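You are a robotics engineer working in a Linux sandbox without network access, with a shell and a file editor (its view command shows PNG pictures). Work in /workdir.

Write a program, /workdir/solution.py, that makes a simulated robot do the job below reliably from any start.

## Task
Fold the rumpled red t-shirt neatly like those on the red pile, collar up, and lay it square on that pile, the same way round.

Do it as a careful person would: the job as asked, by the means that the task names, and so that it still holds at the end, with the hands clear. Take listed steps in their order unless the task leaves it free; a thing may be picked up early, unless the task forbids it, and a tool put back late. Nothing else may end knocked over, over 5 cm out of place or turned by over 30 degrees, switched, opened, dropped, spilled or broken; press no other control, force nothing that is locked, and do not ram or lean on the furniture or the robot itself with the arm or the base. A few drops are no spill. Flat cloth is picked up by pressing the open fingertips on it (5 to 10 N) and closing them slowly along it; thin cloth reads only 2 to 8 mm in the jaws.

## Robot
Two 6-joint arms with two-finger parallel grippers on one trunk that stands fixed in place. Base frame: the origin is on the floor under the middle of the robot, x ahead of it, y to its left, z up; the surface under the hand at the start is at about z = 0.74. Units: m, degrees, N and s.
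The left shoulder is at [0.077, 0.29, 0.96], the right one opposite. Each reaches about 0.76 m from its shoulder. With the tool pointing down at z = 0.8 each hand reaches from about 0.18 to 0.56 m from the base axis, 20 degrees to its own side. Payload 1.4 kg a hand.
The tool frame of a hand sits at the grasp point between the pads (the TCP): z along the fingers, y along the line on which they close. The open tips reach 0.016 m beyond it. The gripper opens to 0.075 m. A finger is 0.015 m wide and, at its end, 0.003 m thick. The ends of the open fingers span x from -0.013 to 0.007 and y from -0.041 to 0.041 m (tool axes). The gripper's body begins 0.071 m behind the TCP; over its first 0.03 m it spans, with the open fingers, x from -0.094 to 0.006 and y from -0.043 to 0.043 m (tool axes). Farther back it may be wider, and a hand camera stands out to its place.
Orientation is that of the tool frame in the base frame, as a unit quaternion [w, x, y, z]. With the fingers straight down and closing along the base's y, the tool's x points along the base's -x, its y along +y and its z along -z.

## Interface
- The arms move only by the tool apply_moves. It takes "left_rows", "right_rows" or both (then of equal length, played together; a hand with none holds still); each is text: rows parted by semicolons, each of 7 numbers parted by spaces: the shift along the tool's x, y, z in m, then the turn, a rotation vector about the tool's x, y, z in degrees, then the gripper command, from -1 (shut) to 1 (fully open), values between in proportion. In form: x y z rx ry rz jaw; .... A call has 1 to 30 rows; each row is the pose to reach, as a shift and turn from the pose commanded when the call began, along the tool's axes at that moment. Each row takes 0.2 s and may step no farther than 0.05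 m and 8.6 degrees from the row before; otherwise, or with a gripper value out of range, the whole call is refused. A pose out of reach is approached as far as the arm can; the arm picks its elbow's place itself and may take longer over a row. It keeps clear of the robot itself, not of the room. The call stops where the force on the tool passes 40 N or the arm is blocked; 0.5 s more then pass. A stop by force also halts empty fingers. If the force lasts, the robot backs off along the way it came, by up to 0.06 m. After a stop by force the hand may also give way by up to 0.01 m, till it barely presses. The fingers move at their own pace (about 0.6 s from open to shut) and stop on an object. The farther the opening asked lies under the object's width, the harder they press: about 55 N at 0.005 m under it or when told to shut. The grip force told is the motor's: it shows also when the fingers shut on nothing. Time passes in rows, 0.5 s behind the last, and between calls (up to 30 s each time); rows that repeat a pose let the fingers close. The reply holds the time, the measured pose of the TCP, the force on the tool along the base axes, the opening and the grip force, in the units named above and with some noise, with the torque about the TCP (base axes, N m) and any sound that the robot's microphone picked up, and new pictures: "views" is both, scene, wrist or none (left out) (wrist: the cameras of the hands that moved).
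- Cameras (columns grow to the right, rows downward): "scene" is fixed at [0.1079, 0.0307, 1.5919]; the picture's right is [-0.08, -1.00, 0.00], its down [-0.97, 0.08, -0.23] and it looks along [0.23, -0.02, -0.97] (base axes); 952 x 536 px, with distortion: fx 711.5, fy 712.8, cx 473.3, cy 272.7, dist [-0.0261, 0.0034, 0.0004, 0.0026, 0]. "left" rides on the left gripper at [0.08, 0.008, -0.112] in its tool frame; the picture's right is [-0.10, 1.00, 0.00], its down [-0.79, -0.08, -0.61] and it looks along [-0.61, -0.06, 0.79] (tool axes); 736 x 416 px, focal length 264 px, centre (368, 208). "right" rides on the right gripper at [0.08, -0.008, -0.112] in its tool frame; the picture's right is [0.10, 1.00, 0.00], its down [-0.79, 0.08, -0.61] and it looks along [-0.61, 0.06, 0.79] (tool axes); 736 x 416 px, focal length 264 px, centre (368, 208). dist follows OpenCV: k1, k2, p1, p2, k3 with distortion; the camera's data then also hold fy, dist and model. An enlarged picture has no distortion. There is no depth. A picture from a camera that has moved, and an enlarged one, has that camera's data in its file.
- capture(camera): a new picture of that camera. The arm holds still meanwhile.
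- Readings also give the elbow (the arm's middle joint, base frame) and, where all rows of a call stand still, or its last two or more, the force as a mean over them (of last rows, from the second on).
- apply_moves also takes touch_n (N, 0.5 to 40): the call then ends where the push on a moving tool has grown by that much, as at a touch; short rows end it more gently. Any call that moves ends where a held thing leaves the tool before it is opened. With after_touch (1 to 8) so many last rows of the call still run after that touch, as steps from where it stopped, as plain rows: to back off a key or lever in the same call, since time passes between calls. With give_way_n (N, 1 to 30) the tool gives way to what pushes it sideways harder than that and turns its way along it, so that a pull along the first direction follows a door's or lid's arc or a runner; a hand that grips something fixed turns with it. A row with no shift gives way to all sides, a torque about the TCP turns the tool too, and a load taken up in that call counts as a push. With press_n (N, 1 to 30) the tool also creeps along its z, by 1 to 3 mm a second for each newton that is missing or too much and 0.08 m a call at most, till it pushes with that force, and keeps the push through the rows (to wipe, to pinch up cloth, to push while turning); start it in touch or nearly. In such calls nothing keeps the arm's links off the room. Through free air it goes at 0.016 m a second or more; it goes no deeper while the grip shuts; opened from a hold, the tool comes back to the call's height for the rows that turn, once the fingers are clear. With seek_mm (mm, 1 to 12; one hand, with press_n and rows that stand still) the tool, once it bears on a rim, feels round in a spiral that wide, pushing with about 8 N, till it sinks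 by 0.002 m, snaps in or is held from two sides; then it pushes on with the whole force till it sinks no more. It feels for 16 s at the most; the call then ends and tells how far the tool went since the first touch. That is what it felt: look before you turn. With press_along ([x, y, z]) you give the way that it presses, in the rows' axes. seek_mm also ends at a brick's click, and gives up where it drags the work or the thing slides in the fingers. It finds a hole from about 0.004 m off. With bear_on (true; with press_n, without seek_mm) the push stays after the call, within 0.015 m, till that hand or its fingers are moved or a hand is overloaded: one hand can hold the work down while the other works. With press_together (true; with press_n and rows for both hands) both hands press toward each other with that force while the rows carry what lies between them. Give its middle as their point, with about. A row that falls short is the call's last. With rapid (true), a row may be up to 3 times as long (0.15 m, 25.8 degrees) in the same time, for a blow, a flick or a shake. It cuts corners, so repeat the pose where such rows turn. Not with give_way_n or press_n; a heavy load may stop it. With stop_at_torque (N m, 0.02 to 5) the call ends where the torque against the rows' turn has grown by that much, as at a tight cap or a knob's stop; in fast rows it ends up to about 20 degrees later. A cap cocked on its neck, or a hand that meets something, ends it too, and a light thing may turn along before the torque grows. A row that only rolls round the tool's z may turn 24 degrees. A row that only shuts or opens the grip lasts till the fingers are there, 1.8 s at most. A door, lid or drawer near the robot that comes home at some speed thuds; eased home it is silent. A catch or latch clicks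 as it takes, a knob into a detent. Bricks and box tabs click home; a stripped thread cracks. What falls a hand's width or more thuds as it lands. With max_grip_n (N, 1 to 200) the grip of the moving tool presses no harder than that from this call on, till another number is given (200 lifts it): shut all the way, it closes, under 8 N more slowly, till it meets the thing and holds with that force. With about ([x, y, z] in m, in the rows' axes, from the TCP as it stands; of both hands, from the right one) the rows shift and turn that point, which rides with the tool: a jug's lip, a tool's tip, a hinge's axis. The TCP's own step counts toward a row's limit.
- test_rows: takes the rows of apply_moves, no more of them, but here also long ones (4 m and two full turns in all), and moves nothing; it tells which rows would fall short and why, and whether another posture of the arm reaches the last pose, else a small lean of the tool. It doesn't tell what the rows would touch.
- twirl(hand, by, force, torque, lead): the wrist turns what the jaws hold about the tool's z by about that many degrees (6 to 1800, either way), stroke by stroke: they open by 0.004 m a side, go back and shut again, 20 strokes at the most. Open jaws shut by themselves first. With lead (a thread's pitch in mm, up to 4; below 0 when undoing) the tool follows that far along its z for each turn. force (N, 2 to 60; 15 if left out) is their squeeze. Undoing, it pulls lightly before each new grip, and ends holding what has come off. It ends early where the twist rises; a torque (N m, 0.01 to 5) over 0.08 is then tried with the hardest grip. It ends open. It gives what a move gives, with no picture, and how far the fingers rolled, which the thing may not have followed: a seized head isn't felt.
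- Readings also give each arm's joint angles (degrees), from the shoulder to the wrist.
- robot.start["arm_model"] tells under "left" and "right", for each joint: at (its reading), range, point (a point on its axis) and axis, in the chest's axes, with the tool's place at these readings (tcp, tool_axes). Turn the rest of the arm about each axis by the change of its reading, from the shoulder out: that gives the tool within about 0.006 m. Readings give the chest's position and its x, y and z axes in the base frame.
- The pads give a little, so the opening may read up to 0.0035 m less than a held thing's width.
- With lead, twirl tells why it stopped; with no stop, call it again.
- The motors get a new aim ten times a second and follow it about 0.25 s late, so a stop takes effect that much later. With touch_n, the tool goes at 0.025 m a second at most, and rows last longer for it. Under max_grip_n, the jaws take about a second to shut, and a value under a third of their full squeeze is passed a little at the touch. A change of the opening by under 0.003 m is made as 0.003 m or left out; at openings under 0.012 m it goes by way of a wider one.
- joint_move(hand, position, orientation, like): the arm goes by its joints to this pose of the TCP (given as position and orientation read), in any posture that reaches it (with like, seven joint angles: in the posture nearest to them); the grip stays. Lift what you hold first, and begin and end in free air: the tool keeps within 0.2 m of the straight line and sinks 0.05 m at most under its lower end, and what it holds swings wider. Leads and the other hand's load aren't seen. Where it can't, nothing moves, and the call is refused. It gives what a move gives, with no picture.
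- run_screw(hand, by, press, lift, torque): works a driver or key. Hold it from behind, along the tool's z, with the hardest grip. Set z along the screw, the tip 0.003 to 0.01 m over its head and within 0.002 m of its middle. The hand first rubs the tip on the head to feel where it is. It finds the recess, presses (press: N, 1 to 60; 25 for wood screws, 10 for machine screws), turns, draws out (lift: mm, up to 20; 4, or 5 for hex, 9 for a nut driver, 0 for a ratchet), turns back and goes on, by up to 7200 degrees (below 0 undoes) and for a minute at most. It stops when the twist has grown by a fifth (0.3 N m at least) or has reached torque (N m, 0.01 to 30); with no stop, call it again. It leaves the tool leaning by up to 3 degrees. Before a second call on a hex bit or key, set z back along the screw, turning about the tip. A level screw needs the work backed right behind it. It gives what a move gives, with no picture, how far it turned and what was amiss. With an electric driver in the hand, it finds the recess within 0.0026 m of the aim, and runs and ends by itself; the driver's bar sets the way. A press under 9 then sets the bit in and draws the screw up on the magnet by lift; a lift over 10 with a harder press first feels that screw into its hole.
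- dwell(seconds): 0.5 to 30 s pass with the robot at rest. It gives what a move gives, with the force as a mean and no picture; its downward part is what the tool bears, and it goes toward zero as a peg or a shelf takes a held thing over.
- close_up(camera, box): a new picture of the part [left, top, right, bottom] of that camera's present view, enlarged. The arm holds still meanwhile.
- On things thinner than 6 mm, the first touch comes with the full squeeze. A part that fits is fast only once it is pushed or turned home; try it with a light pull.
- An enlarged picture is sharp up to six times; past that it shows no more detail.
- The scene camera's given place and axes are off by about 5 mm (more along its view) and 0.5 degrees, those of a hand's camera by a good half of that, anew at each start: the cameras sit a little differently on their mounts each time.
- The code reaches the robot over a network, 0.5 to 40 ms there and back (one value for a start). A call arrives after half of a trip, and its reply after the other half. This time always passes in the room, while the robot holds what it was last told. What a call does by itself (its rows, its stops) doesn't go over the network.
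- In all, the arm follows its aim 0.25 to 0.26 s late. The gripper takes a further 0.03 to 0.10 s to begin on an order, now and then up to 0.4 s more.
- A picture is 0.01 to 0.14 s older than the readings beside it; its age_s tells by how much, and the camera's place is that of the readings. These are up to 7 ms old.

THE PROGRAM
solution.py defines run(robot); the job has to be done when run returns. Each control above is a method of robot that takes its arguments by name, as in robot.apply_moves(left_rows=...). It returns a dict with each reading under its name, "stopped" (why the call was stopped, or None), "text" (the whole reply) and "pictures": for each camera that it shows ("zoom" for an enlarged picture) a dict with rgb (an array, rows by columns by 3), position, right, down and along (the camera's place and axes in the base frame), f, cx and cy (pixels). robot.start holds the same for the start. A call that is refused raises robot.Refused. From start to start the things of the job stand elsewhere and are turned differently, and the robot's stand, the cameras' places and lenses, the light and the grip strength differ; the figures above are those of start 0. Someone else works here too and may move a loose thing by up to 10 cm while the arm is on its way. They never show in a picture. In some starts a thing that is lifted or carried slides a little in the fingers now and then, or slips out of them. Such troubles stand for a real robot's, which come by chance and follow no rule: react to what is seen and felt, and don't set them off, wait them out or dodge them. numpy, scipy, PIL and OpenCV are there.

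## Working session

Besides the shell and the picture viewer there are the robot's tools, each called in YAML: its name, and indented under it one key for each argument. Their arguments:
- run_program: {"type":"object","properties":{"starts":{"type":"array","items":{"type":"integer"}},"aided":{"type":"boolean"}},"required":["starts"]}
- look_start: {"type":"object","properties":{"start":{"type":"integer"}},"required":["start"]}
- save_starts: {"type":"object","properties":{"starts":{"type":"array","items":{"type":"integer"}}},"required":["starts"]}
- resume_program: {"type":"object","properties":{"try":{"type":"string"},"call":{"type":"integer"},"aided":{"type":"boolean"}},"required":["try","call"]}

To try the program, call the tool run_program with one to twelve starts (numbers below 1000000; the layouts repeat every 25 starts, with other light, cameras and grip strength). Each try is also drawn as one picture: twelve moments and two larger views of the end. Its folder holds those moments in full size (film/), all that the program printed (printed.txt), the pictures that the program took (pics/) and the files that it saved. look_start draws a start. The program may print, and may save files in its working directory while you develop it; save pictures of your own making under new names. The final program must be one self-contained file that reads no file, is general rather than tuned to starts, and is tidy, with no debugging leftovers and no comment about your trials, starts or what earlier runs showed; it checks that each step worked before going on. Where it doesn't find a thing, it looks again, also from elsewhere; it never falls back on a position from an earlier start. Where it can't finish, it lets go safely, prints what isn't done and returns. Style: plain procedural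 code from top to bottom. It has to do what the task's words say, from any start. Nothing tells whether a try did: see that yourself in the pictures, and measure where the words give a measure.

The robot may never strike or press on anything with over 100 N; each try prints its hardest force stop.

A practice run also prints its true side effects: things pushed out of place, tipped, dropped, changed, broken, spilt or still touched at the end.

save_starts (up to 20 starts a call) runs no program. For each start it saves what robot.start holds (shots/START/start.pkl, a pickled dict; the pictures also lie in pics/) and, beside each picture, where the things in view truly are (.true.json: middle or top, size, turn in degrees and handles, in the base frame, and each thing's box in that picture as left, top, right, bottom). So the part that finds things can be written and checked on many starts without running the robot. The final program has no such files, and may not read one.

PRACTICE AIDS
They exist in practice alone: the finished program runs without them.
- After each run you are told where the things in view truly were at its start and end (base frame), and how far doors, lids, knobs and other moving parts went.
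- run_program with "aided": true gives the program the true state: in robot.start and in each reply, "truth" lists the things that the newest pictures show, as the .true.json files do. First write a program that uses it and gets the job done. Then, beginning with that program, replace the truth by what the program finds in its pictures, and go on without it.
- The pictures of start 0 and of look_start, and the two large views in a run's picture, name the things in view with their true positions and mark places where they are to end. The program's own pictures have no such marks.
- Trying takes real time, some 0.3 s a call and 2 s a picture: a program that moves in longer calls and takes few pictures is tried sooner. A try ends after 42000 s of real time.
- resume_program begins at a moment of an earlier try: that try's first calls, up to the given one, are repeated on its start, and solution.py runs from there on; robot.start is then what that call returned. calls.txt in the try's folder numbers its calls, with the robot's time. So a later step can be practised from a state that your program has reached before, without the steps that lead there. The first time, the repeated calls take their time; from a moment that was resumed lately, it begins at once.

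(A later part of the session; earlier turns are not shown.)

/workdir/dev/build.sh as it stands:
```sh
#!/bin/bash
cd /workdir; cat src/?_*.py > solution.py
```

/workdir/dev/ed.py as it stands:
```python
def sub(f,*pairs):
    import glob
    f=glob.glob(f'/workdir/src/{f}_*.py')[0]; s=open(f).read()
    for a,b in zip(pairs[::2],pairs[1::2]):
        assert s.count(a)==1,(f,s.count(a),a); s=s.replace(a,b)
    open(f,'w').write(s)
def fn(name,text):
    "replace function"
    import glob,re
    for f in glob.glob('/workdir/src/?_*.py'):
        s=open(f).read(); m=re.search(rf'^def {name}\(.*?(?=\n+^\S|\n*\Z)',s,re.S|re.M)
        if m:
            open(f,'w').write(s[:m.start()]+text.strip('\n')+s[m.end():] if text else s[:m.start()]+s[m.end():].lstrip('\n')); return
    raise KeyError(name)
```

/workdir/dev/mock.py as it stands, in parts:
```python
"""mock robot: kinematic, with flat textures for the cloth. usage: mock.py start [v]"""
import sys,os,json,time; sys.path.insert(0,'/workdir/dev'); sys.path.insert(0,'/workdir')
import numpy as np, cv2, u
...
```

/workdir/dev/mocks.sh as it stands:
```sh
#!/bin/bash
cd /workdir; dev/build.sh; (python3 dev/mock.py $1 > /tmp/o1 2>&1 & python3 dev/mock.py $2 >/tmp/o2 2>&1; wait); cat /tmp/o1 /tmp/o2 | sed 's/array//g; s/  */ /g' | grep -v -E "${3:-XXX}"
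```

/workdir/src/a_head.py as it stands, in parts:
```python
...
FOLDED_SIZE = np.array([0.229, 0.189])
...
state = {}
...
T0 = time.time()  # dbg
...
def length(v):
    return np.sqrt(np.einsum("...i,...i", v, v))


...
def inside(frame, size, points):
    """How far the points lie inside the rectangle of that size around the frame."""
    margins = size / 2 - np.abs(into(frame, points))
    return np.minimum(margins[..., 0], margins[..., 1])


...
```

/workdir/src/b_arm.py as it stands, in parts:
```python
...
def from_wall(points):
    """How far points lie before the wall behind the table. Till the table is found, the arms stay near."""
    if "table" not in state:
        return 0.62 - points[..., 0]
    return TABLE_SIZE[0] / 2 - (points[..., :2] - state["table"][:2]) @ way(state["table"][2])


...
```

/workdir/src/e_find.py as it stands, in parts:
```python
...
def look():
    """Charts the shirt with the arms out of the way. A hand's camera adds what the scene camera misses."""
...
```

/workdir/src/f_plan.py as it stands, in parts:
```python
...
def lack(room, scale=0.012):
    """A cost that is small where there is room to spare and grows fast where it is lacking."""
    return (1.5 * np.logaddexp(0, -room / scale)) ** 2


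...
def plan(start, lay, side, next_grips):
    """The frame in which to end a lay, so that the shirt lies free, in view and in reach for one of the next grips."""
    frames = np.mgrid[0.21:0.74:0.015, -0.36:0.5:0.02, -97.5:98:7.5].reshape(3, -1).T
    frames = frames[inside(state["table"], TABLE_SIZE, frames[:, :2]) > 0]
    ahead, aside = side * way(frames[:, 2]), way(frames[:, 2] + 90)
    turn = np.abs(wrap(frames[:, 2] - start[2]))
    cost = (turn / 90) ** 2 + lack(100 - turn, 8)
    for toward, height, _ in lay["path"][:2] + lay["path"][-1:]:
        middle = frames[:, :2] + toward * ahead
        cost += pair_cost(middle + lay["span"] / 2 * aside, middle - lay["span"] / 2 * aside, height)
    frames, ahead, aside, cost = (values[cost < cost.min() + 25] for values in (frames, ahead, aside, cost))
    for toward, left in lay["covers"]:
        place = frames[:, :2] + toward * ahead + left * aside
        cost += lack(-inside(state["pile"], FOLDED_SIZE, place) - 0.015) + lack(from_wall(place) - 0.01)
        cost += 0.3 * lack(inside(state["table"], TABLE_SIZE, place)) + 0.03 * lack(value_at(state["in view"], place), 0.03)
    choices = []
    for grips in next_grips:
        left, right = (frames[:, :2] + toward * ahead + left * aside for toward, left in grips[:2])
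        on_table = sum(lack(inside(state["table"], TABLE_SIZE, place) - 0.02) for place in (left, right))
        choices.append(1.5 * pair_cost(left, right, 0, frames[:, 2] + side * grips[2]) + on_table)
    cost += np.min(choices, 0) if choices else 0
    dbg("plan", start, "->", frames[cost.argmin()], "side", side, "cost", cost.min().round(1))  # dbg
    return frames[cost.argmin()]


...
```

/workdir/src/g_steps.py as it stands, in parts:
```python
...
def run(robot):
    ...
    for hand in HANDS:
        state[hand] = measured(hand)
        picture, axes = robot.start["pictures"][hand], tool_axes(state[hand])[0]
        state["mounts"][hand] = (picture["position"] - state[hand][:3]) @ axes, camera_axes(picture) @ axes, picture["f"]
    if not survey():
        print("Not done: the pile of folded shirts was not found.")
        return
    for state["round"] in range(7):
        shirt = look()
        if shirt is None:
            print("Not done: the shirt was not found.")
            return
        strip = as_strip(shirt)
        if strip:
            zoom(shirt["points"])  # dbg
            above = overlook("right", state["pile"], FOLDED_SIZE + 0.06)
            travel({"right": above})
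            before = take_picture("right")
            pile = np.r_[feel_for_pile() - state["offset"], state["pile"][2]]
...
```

View /workdir/start0/pics/000_scene.png

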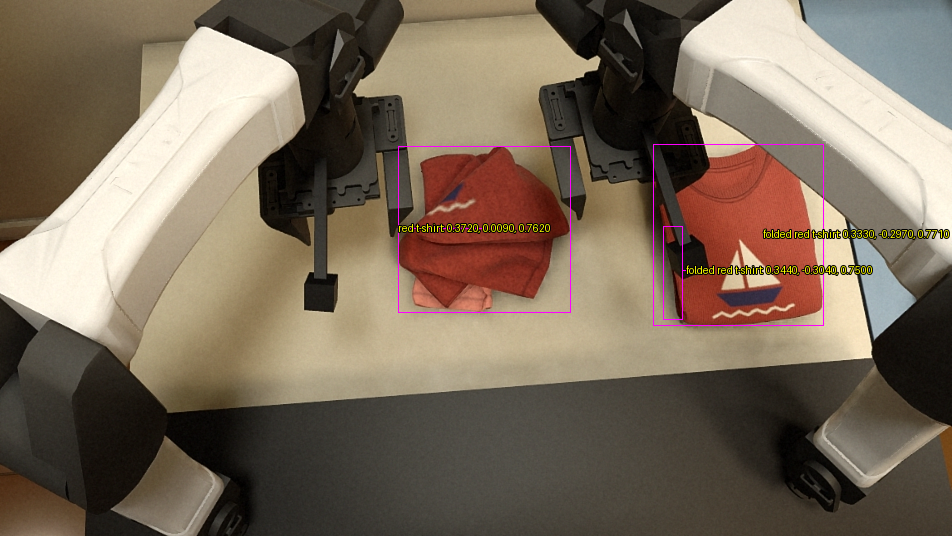

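```bash
cd /workdir; cat > /tmp/e.py <<'EOF'
import sys; sys.path.insert(0,'/workdir/dev')
from ed import *
sub('f','''    for toward, left in lay["covers"]:
        place = frames[:, :2] + toward * ahead + left * aside
        cost += lack(-inside(state["pile"], FOLDED_SIZE, place) - 0.015) + lack(from_wall(place) - 0.01)
''','''    places = [frames[:, :2] + toward * ahead + left * aside for toward, left in lay["covers"]]
    middle = np.mean(places, 0)
    cost += (length(middle - state["table"][:2]) / 0.25) ** 2
    for place in places:
        cost += lack(-np.maximum(*inside(state["pile"], FOLDED_SIZE, np.array([place, (place + middle) / 2]))) - 0.015)
        cost += lack(from_wall(place) - 0.01)
''')
sub('g','''        shirt = look()
        if shirt is None:''','''        shirt = look()
        if time.time() - T0 > 4200: return  # dbg
        if shirt is None:''')
EOF
python3 /tmp/e.py; dev/mocks.sh 0,1,3,4,5,13 8,9,11,12,15,22 stance
```

```text
== start 0 pile [ 0.333 -0.297 1. ] heap [0.372 0.009 0. ] off [0.01 0.008 0. ]
 landed [-0.001 0.002] 1.6
 sim 135.5 calls 49 cpu 3.1
[1|16.2] plan [ 0.246 -0.111 13.999] -> [0.24 0. 0. ] side 1 cost 2.3
[2|27.9] plan [ 0.39 0.076 61.067] -> [0.57 0.2 0. ] side -1 cost 2.2
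[3|47.2] plan [ 0.281 0.191 -0.468] -> [ 0.345 -0.16 75. ] side 1 cost 13.8
[3|60.1] !! tight right [ 0.614 0.197 1.18 194.367 45.469 104.007 0. ] -0.001
[3|60.8] !! tight right [ 0.586 0.093 1.052 214.499 59.093 37.308 0. ] -0.124
[3|83.2] !! tight right [ 0.453 -0.398 0.888 162.863 47.612 11.717 0.03 ] -0.121
[3|92.0] plan [ 0.318 0.04 -15.793] -> [ 0.33 0.12 -22.5 ] side 1 cost 0.2
[4|113.6] ONTO PILE [ 0.385 0.08 62.881] 0.1790969604763359 [ 0.321 -0.302 2.586] [ 0.115 0.11 0.027 -0.058 -0.093 0. 0. 0. -0. 0. ]
== start 1 pile [ 0.383 -0.247 1. ] heap [ 0.349 0.043 -29.59 ] off [-0.004 0.005 0. ]
 landed [0.002 0.006] 1.2
 sim 106.1 calls 45 cpu 3.3
[6|16.6] plan [ 0.261 -0.013 10.937] -> [ 0.285 0.08 -7.5 ] side 1 cost 0.1
[7|28.3] plan [ 0.445 0.135 54.139] -> [0.615 0.06 0. ] side -1 cost 0.5
[7|46.9] plan [ 0.329 0.051 -0.429] -> [ 0.255 0.12 -7.5 ] side 1 cost 1.1
[8|65.5] plan [ 0.425 0.004 83.218] -> [ 0.435 -0.04 82.5 ] side 1 cost 0.1
[9|87.4] ONTO PILE [ 0.429 0.03 -2.76 ] 0.17837367209366084 [ 0.387 -0.246 2.172] [ 0.115 0.11 0.027 -0.058 -0.093 0. -0. -0. -0. 0. ]
== start 3 pile [ 0.483 -0.497 1. ] heap [ 0.511 -0.226 -41.652] off [-0.016 -0.002 0. ]
 landed [-0.002 0.051] 1.0
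 sim 111.4 calls 46 cpu 3.4
[12|17.0] plan [ 0.367 -0.227 -25.123] -> [ 0.345 -0.12 -7.5 ] side 1 cost 0.2
[12|29.1] plan [ 0.498 -0.068 53.863] -> [ 0.645 -0.1 22.5 ] side -1 cost 0.2
[13|47.6] plan [ 0.379 -0.221 22.282] -> [ 0.315 -0.04 7.5 ] side 1 cost 3.2
[14|67.0] plan [ 0.486 0.057 -83.3 ] -> [ 0.45 -0.04 -37.5 ] side 1 cost 0.7
[15|88.3] ONTO PILE [ 0.49 -0.096 47.899] 0.18039201126643667 [ 0.501 -0.49 1.998] [ 0.059 0.062 0.027 -0.062 -0.093 0.12 0.12 0.096 0.056 0.048]
== start 4 pile [ 0.433 -0.447 1. ] heap [ 0.395 -0.185 -13.991] off [-0.005 0.001 0. ]
 landed [-0.004 -0.001] 0.9
 sim 106.9 calls 45 cpu 3.0
[17|16.4] plan [ 0.276 -0.272 6.882] -> [ 0.315 -0.12 0. ] side 1 cost 0.0
[17|28.3] plan [ 0.465 -0.044 61.336] -> [ 0.63 -0.08 15. ] side -1 cost 0.4
[18|46.8] plan [ 0.352 -0.164 14.648] -> [ 0.27 -0.08 7.5 ] side 1 cost 0.3
[19|64.7] plan [ 0.444 0.021 -83.409] -> [ 0.42 -0.02 -52.5 ] side 1 cost 0.3
[20|85.4] ONTO PILE [ 0.446 -0.084 32.963] 0.179496814782923 [ 0.436 -0.448 1.967] [ 0.111 0.106 0.027 -0.058 -0.093 0.072 0.068 0.02 0. -0. ]
== start 5 pile [ 0.433 -0.397 1. ] heap [ 0.491 -0.148 -9.879] off [-0.004 -0.006 0. ]
 landed [ 0.002 -0. ] 0.9
 sim 109.2 calls 44 cpu 3.0
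[21|16.8] plan [ 0.364 -0.232 5.913] -> [ 0.315 -0.06 0. ] side 1 cost 0.0
[22|28.7] plan [ 0.464 0.018 60.803] -> [ 0.63 -0.02 15. ] side -1 cost 0.4
[22|46.5] plan [ 0.354 -0.102 14.406] -> [ 0.27 -0.08 7.5 ] side 1 cost 0.2
[23|64.2] plan [ 0.445 0.021 -83.297] -> [ 0.435 0.02 -60. ] side 1 cost 0.2
[24|88.7] ONTO PILE [ 0.454 -0.046 25.395] 0.17999043419600647 [ 0.439 -0.391 1.923] [ 0.115 0.11 0.027 -0.058 -0.093 0.032 0.024 -0. -0. 0. ]
== start 13 pile [ 0.333 -0.197 1. ] heap [ 0.331 0.148 -19.977] off [0.015 0. 0. ]
 sim 155.8 calls 56 cpu 2.9
[26|17.2] plan [ 0.238 0.082 22.374] -> [ 0.24 0.18 -7.5 ] side 1 cost 3.5
[26|29.5] plan [ 0.392 0.233 54.158] -> [0.57 0.22 0. ] side -1 cost 1.8
[27|49.6] plan [ 0.279 0.207 -0.419] -> [ 0.33 -0.16 75. ] side 1 cost 23.5
[28|63.2] !! tight right [ 0.569 0.077 1.044 214.763 45.781 21.244 0. ] -0.123
[28|85.2] !! tight right [ 0.457 -0.342 0.874 171.937 54.241 30.37 0.03 ] -0.115
[28|94.2] plan [ 0.349 -0.115 70.299] -> [ 0.33 -0.16 75. ] side 1 cost 22.8
== start 8 pile [ 0.433 -0.497 1. ] heap [ 0.408 -0.215 -34.133] off [-0.008 0.007 0. ]
 landed [-0.004 0.033] 1.4
 sim 109.4 calls 46 cpu 3.0
[1|16.8] plan [ 0.284 -0.264 -6.19 ] -> [ 0.33 -0.16 -7.5 ] side 1 cost 0.0
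[2|28.9] plan [ 0.488 -0.099 53.475] -> [ 0.63 -0.14 15. ] side -1 cost 0.3
[2|47.6] plan [ 0.352 -0.222 14.678] -> [ 0.285 -0.12 15. ] side 1 cost 0.5
[3|66.8] plan [ 0.443 0.005 -75.867] -> [ 0.42 -0.06 -45. ] side 1 cost 0.3
[4|87.1] ONTO PILE [ 0.453 -0.118 40.342] 0.17968580033267098 [ 0.438 -0.503 2.458] [ 0.107 0.106 0.023 -0.058 -0.093 0.112 0.108 0.06 0.032 0.028]
== start 9 pile [ 0.658 0.026 46. ] heap [ 0.493 0.259 14.491] off [0.003 0.002 0. ]
 sim 124.4 calls 46 cpu 3.6
[6|17.4] plan [ 0.406 0.115 30.105] -> [ 0.315 0.32 -37.5 ] side 1 cost 11.3
[6|30.9] plan [ 0.473 0.292 22.856] -> [0.555 0.32 0. ] side -1 cost 5.3
[7|51.4] plan [ 0.269 0.313 -0.419] -> [ 0.255 0.28 -22.5 ] side 1 cost 46.5
[8|72.5] plan [ 0.257 0.278 -22.938] -> [ 0.255 0.28 -22.5 ] side 1 cost 46.5
[9|99.5] ONTO PILE [ 0.333 0.295 -107.293] 0.17595374793470187 [ 0.655 0.022 47.353] [ 0.091 0.094 0.027 -0.058 -0.093 0.08 0.084 0. -0. 0. ]
[10|109.8] ONTO PILE [ 0.333 0.295 -107.293] 0.17595374793470187 [ 0.655 0.022 47.353] [ 0.091 0.094 0.027 -0.058 -0.093 0.08 0.084 0. -0. 0. ]
[11|120.1] ONTO PILE [ 0.333 0.295 -107.293] 0.17595374793470187 [ 0.655 0.022 47.353] [ 0.091 0.094 0.027 -0.058 -0.093 0.08 0.084 0. -0. 0. ]
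== start 11 pile [ 0.433 -0.347 1. ] heap [ 0.395 -0.041 -33.551] off [ 0.005 -0. 0. ]
 landed [-0.001 0.003] 1.8
 sim 107.8 calls 46 cpu 3.2
[12|16.2] plan [ 0.276 -0.084 0.578] -> [ 0.315 0. -7.5 ] side 1 cost 0.0
[12|28.1] plan [ 0.476 0.056 53.873] -> [ 0.63 0.02 15. ] side -1 cost 0.3
[13|46.8] plan [ 0.356 -0.063 14.632] -> [ 0.27 -0.04 7.5 ] side 1 cost 0.2
[14|65.4] plan [ 0.446 0.061 -83.365] -> [ 0.45 0.08 -75. ] side 1 cost 0.1
[15|87.5] ONTO PILE [ 0.453 0.011 10.316] 0.17927592587362048 [ 0.426 -0.344 2.768] [ 0.115 0.11 0.027 -0.058 -0.093 0. 0. 0. -0. -0. ]
== start 12 pile [ 0.433 -0.197 1. ] heap [ 0.411 0.108 -46.397] off [-0.005 -0.011 0. ]
 landed [ 0.003 -0.004] 1.0
 sim 110.2 calls 44 cpu 3.0
[17|16.4] plan [ 0.296 0.098 -10.729] -> [ 0.315 0.16 -22.5 ] side 1 cost 0.2
[17|29.1] plan [ 0.484 0.172 38.656] -> [0.645 0.16 7.5 ] side -1 cost 0.2
[18|47.3] plan [0.363 0.114 7.17 ] -> [0.27 0.1 7.5 ] side 1 cost 2.1
[19|66.2] plan [ 0.464 0.03 -81.793] -> [ 0.51 0.04 -67.5 ] side -1 cost 0.6
[20|89.5] ONTO PILE [ 0.472 0.096 27.162] 0.18000930948121074 [ 0.438 -0.189 1.979] [ 0.115 0.11 0.027 -0.058 -0.093 -0. 0. -0. -0. 0. ]
== start 15 pile [ 0.383 -0.347 1. ] heap [ 0.371 -0.077 -10.778] off [-0.012 0.008 0. ]
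 landed [0.001 0.003] 1.2
 sim 106.4 calls 44 cpu 3.0
[21|16.4] plan [ 0.266 -0.177 10.763] -> [ 0.285 -0.02 0. ] side 1 cost 0.1
[22|28.1] plan [ 0.436 0.059 61.087] -> [ 0.6 -0.02 7.5 ] side -1 cost 0.5
[23|47.1] plan [ 0.317 -0.064 7.209] -> [ 0.255 -0.04 7.5 ] side 1 cost 0.5
[23|64.6] plan [ 0.43 0.062 -83.392] -> [ 0.435 0.04 -82.5 ] side 1 cost 0.1
[24|86.1] ONTO PILE [ 0.425 -0.027 2.973] 0.18027908419238245 [ 0.396 -0.354 2.159] [ 0.115 0.11 0.027 -0.058 -0.093 0. -0. -0. 0. 0. ]
== start 22 pile [ 0.587 0.026 46. ] heap [ 0.375 0.265 21.552] off [0.008 0.01 0. ]
 sim 30.3 calls 13 cpu 1.7
[26|17.0] plan [ 0.302 0.105 36.909] -> [ 0.27 0.24 -15. ] side 1 cost 15.0
[26|30.3] plan [ 0.425 0.3 49.936] -> [0.555 0.3 7.5 ] side -1 cost 74.6
[27|30.3] plan [ 0.425 0.3 49.936] -> [0.555 0.3 7.5 ] side -1 cost 74.6
[27|30.3] plan [ 0.425 0.3 49.936] -> [0.555 0.3 7.5 ] side -1 cost 74.6
[27|30.3] plan [ 0.425 0.3 49.936] -> [0.555 0.3 7.5 ] side -1 cost 74.6
[28|30.3] plan [ 0.425 0.3 49.936] -> [0.555 0.3 7.5 ] side -1 cost 74.6
[28|30.3] plan [ 0.425 0.3 49.936] -> [0.555 0.3 7.5 ] side -1 cost 74.6
```

```bash
cd /workdir; dev/build.sh; python3 -c "import solution"
```

```text
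(no output)
```

run_program:
  starts: [201,204,205,211,212,215]

```text
start 201: the program ran to its end; ended at 134 s after 79 calls; force stops 0; side effects: none; picture: runs/040_start201/film.png
truly, at the start (base frame, m): red t-shirt middle [0.349, 0.043, 0.762], its own corners (two of the hem, then the upper outer ends) [[0.296, 0.026, 0.743], [0.354, 0.048, 0.742], [0.373, -0.023, 0.741], [0.321, 0.163, 0.741]], the middle of its top edge [0.4, 0.071, 0.742], 22% lying open; folded red t-shirt middle [0.383, -0.247, 0.771], turned -89.0 degrees; folded red t-shirt middle [0.394, -0.254, 0.75], turned -91.0 degrees
truly, at the end (base frame, m): red t-shirt middle [0.386, -0.24, 0.795], its own corners (two of the hem, then the upper outer ends) [[0.451, -0.223, 0.788], [0.439, -0.338, 0.779], [0.473, -0.243, 0.787], [0.447, -0.287, 0.784]], the middle of its top edge [0.506, -0.211, 0.771], 30% lying open; folded red t-shirt middle [0.381, -0.227, 0.771], turned -97.0 degrees; folded red t-shirt middle [0.393, -0.26, 0.75], turned -93.0 degrees; balancer pack middle [0.435, -0.497, 0.749], turned -86.0 degrees; fuse pack middle [0.355, -0.497, 0.748], turned -95.0 degrees; bolt pack middle [0.28, -0.497, 0.748], turned -83.0 degrees
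truly, parts that move: flat card box inner wall turns from 90 (shut) to 0 (open) degrees: -0 at the start, -0 to -0 on the way, -0 at the end; flat card box left front ear turns from 90 (shut) to 0 (open) degrees: -0 at the start, -0 to -0 on the way, -0 at the end; flat card box wall top turns from 90 (shut) to 0 (open) degrees: -0 at the start, -0 to -0 on the way, -0 at the end; flat card box front wall turns from 90 (shut) to 0 (open) degrees: -0 at the start, -0 to -0 on the way, -0 at the end; flat card box left side turns from 90 (shut) to 0 (open) degrees: -0 at the start, -0 to -0 on the way, -0 at the end; flat card box right front ear turns from 90 (shut) to 0 (open) degrees: -0 at the start, -0 to -0 on the way, -0 at the end; flat card box right side turns from 90 (shut) to 0 (open) degrees: -0 at the start, -0 to -0 on the way, -0 at the end; flat card box right back ear turns from 90 (shut) to 0 (open) degrees: 0 at the start, 0 to 0 on the way, 0 at the end

start 204: the program ran to its end; ended at 119 s after 68 calls; force stops 0; side effects: none; picture: runs/040_start204/film.png
truly, at the start (base frame, m): red t-shirt middle [0.395, -0.185, 0.762], its own corners (two of the hem, then the upper outer ends) [[0.348, -0.215, 0.743], [0.398, -0.179, 0.742], [0.436, -0.242, 0.741], [0.336, -0.077, 0.742]], the middle of its top edge [0.436, -0.144, 0.742], 22% lying open; folded red t-shirt middle [0.433, -0.447, 0.771], turned -89.0 degrees; folded red t-shirt middle [0.444, -0.454, 0.75], turned -91.0 degrees
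truly, at the end (base frame, m): red t-shirt middle [0.431, -0.434, 0.796], its own corners (two of the hem, then the upper outer ends) [[0.511, -0.349, 0.771], [0.499, -0.475, 0.788], [0.509, -0.428, 0.783], [0.505, -0.388, 0.789]], the middle of its top edge [0.549, -0.421, 0.778], 30% lying open; folded red t-shirt middle [0.431, -0.448, 0.771], turned -88.0 degrees; folded red t-shirt middle [0.442, -0.455, 0.75], turned -91.0 degrees; bolt pack middle [0.33, -0.697, 0.748], turned -83.0 degrees; fuse pack middle [0.405, -0.697, 0.748], turned -95.0 degrees; balancer pack middle [0.485, -0.697, 0.749], turned -86.0 degrees; flat card box inner wall middle [0.41, -0.807, 0.741], turned to -0.0 degrees (shut 90.0, open 0.0); flat card box wall top middle [0.41, -0.838, 0.741], turned to -0.0 degrees (shut 90.0, open 0.0)
truly, parts that move: flat card box right front ear turns from 90 (shut) to 0 (open) degrees: -0 at the start, -0 to -0 on the way, -0 at the end; flat card box inner wall turns from 90 (shut) to 0 (open) degrees: -0 at the start, -0 to -0 on the way, -0 at the end; flat card box wall top turns from 90 (shut) to 0 (open) degrees: -0 at the start, -0 to -0 on the way, -0 at the end; flat card box front wall turns from 90 (shut) to 0 (open) degrees: -0 at the start, -0 to -0 on the way, -0 at the end; flat card box left front ear turns from 90 (shut) to 0 (open) degrees: -0 at the start, -0 to -0 on the way, -0 at the end

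start 205: the program ran to its end; ended at 146 s after 85 calls; force stops 0; side effects: none; picture: runs/040_start205/film.png
truly, at the start (base frame, m): red t-shirt middle [0.491, -0.148, 0.762], its own corners (two of the hem, then the upper outer ends) [[0.446, -0.181, 0.743], [0.494, -0.141, 0.742], [0.536, -0.202, 0.741], [0.424, -0.044, 0.742]], the middle of its top edge [0.529, -0.104, 0.742], 22% lying open; folded red t-shirt middle [0.433, -0.397, 0.771], turned -89.0 degrees; folded red t-shirt middle [0.444, -0.404, 0.75], turned -91.0 degrees
truly, at the end (base frame, m): red t-shirt middle [0.428, -0.397, 0.795], its own corners (two of the hem, then the upper outer ends) [[0.506, -0.371, 0.783], [0.498, -0.448, 0.786], [0.459, -0.457, 0.798], [0.486, -0.334, 0.804]], the middle of its top edge [0.547, -0.386, 0.807], 32% lying open; folded red t-shirt middle [0.433, -0.397, 0.771], turned -89.0 degrees; folded red t-shirt middle [0.444, -0.404, 0.75], turned -91.0 degrees; bolt pack middle [0.33, -0.647, 0.748], turned -83.0 degrees; fuse pack middle [0.405, -0.647, 0.748], turned -95.0 degrees; balancer pack middle [0.485, -0.647, 0.749], turned -86.0 degrees; flat card box inner wall middle [0.41, -0.757, 0.741], turned to -0.0 degrees (shut 90.0, open 0.0)
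truly, parts that move: flat card box inner wall turns from 90 (shut) to 0 (open) degrees: -0 at the start, -0 to -0 on the way, -0 at the end; flat card box left front ear turns from 90 (shut) to 0 (open) degrees: -0 at the start, -0 to -0 on the way, -0 at the end

start 211: the program ran to its end; ended at 118 s after 71 calls; force stops 0; side effects: none; picture: runs/040_start211/film.png
truly, at the start (base frame, m): red t-shirt middle [0.395, -0.041, 0.762], its own corners (two of the hem, then the upper outer ends) [[0.34, -0.054, 0.743], [0.4, -0.036, 0.742], [0.414, -0.109, 0.741], [0.375, 0.08, 0.742]], the middle of its top edge [0.447, -0.016, 0.742], 22% lying open; folded red t-shirt middle [0.433, -0.347, 0.771], turned -89.0 degrees; folded red t-shirt middle [0.444, -0.354, 0.75], turned -91.0 degrees
truly, at the end (base frame, m): red t-shirt middle [0.424, -0.343, 0.794], its own corners (two of the hem, then the upper outer ends) [[0.474, -0.291, 0.787], [0.498, -0.426, 0.786], [0.495, -0.345, 0.789], [0.481, -0.34, 0.795]], the middle of its top edge [0.531, -0.321, 0.783], 33% lying open; folded red t-shirt middle [0.433, -0.347, 0.771], turned -89.0 degrees; folded red t-shirt middle [0.444, -0.354, 0.75], turned -91.0 degrees; bolt pack middle [0.33, -0.597, 0.748], turned -83.0 degrees; fuse pack middle [0.405, -0.597, 0.748], turned -95.0 degrees; balancer pack middle [0.485, -0.597, 0.749], turned -86.0 degrees
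truly, parts that move: flat card box inner wall turns from 90 (shut) to 0 (open) degrees: -0 at the start, -0 to -0 on the way, -0 at the end; flat card box wall top turns from 90 (shut) to 0 (open) degrees: -0 at the start, -0 to -0 on the way, -0 at the end; flat card box front wall turns from 90 (shut) to 0 (open) degrees: -0 at the start, -0 to -0 on the way, -0 at the end; flat card box right front ear turns from 90 (shut) to 0 (open) degrees: -0 at the start, -0 to -0 on the way, -0 at the end; flat card box right side turns from 90 (shut) to 0 (open) degrees: -0 at the start, -0 to -0 on the way, -0 at the end; flat card box left front ear turns from 90 (shut) to 0 (open) degrees: -0 at the start, -0 to -0 on the way, -0 at the end

start 212: the program ran to its end; ended at 119 s after 70 calls; force stops 0; side effects: none; picture: runs/040_start212/film.png
truly, at the start (base frame, m): red t-shirt middle [0.411, 0.108, 0.762], its own corners (two of the hem, then the upper outer ends) [[0.356, 0.108, 0.743], [0.417, 0.112, 0.742], [0.415, 0.038, 0.741], [0.419, 0.231, 0.742]], the middle of its top edge [0.468, 0.121, 0.742], 22% lying open; folded red t-shirt middle [0.433, -0.197, 0.771], turned -89.0 degrees; folded red t-shirt middle [0.444, -0.204, 0.75], turned -91.0 degrees
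truly, at the end (base frame, m): red t-shirt middle [0.426, -0.183, 0.798], its own corners (two of the hem, then the upper outer ends) [[0.5, -0.173, 0.787], [0.497, -0.254, 0.792], [0.479, -0.129, 0.801], [0.484, -0.202, 0.786]], the middle of its top edge [0.545, -0.155, 0.782], 27% lying open; folded red t-shirt middle [0.433, -0.197, 0.771], turned -89.0 degrees; folded red t-shirt middle [0.444, -0.204, 0.75], turned -91.0 degrees; fuse pack middle [0.405, -0.447, 0.748], turned -95.0 degrees; bolt pack middle [0.33, -0.447, 0.748], turned -83.0 degrees
truly, parts that move: flat card box wall top turns from 90 (shut) to 0 (open) degrees: -0 at the start, -0 to -0 on the way, -0 at the end; flat card box inner wall turns from 90 (shut) to 0 (open) degrees: -0 at the start, -0 to -0 on the way, -0 at the end; flat card box front wall turns from 90 (shut) to 0 (open) degrees: -0 at the start, -0 to -0 on the way, -0 at the end

start 215: the program ran to its end; ended at 146 s after 83 calls; force stops 0; side effects: none; picture: runs/040_start215/film.png
truly, at the start (base frame, m): red t-shirt middle [0.371, -0.077, 0.762], its own corners (two of the hem, then the upper outer ends) [[0.325, -0.109, 0.743], [0.374, -0.07, 0.742], [0.415, -0.131, 0.741], [0.306, 0.028, 0.741]], the middle of its top edge [0.409, -0.033, 0.742], 22% lying open; folded red t-shirt middle [0.383, -0.347, 0.771], turned -89.0 degrees; folded red t-shirt middle [0.394, -0.354, 0.75], turned -91.0 degrees
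truly, at the end (base frame, m): red t-shirt middle [0.437, 0.054, 0.745], its own corners (two of the hem, then the upper outer ends) [[0.224, 0.205, 0.742], [0.223, -0.098, 0.752], [0.518, -0.118, 0.741], [0.528, 0.209, 0.741]], the middle of its top edge [0.632, 0.063, 0.742], 88% lying open; bolt pack middle [0.28, -0.597, 0.748], turned -83.0 degrees; fuse pack middle [0.355, -0.597, 0.748], turned -95.0 degrees; flat card box right front ear middle [0.241, -0.77, 0.741], turned to -0.0 degrees (shut 90.0, open 0.0); flat card box inner wall middle [0.36, -0.707, 0.741], turned to -0.0 degrees (shut 90.0, open 0.0); flat card box wall top middle [0.36, -0.738, 0.741], turned to -0.0 degrees (shut 90.0, open 0.0); balancer pack middle [0.435, -0.597, 0.749], turned -86.0 degrees; flat card box front wall middle [0.36, -0.769, 0.741], turned to -0.0 degrees (shut 90.0, open 0.0); flat card box right side middle [0.241, -0.87, 0.741], turned to -0.0 degrees (shut 90.0, open 0.0); folded red t-shirt middle [0.383, -0.347, 0.771], turned -89.0 degrees; folded red t-shirt middle [0.394, -0.354, 0.75], turned -91.0 degrees; flat card box middle [0.36, -0.87, 0.741], turned -180.0 degrees
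truly, parts that move: flat card box inner wall turns from 90 (shut) to 0 (open) degrees: -0 at the start, -0 to -0 on the way, -0 at the end; flat card box wall top turns from 90 (shut) to 0 (open) degrees: -0 at the start, -0 to -0 on the way, -0 at the end; flat card box front wall turns from 90 (shut) to 0 (open) degrees: -0 at the start, -0 to -0 on the way, -0 at the end; flat card box right front ear turns from 90 (shut) to 0 (open) degrees: -0 at the start, -0 to -0 on the way, -0 at the end; flat card box right side turns from 90 (shut) to 0 (open) degrees: -0 at the start, -0 to -0 on the way, -0 at the end
```

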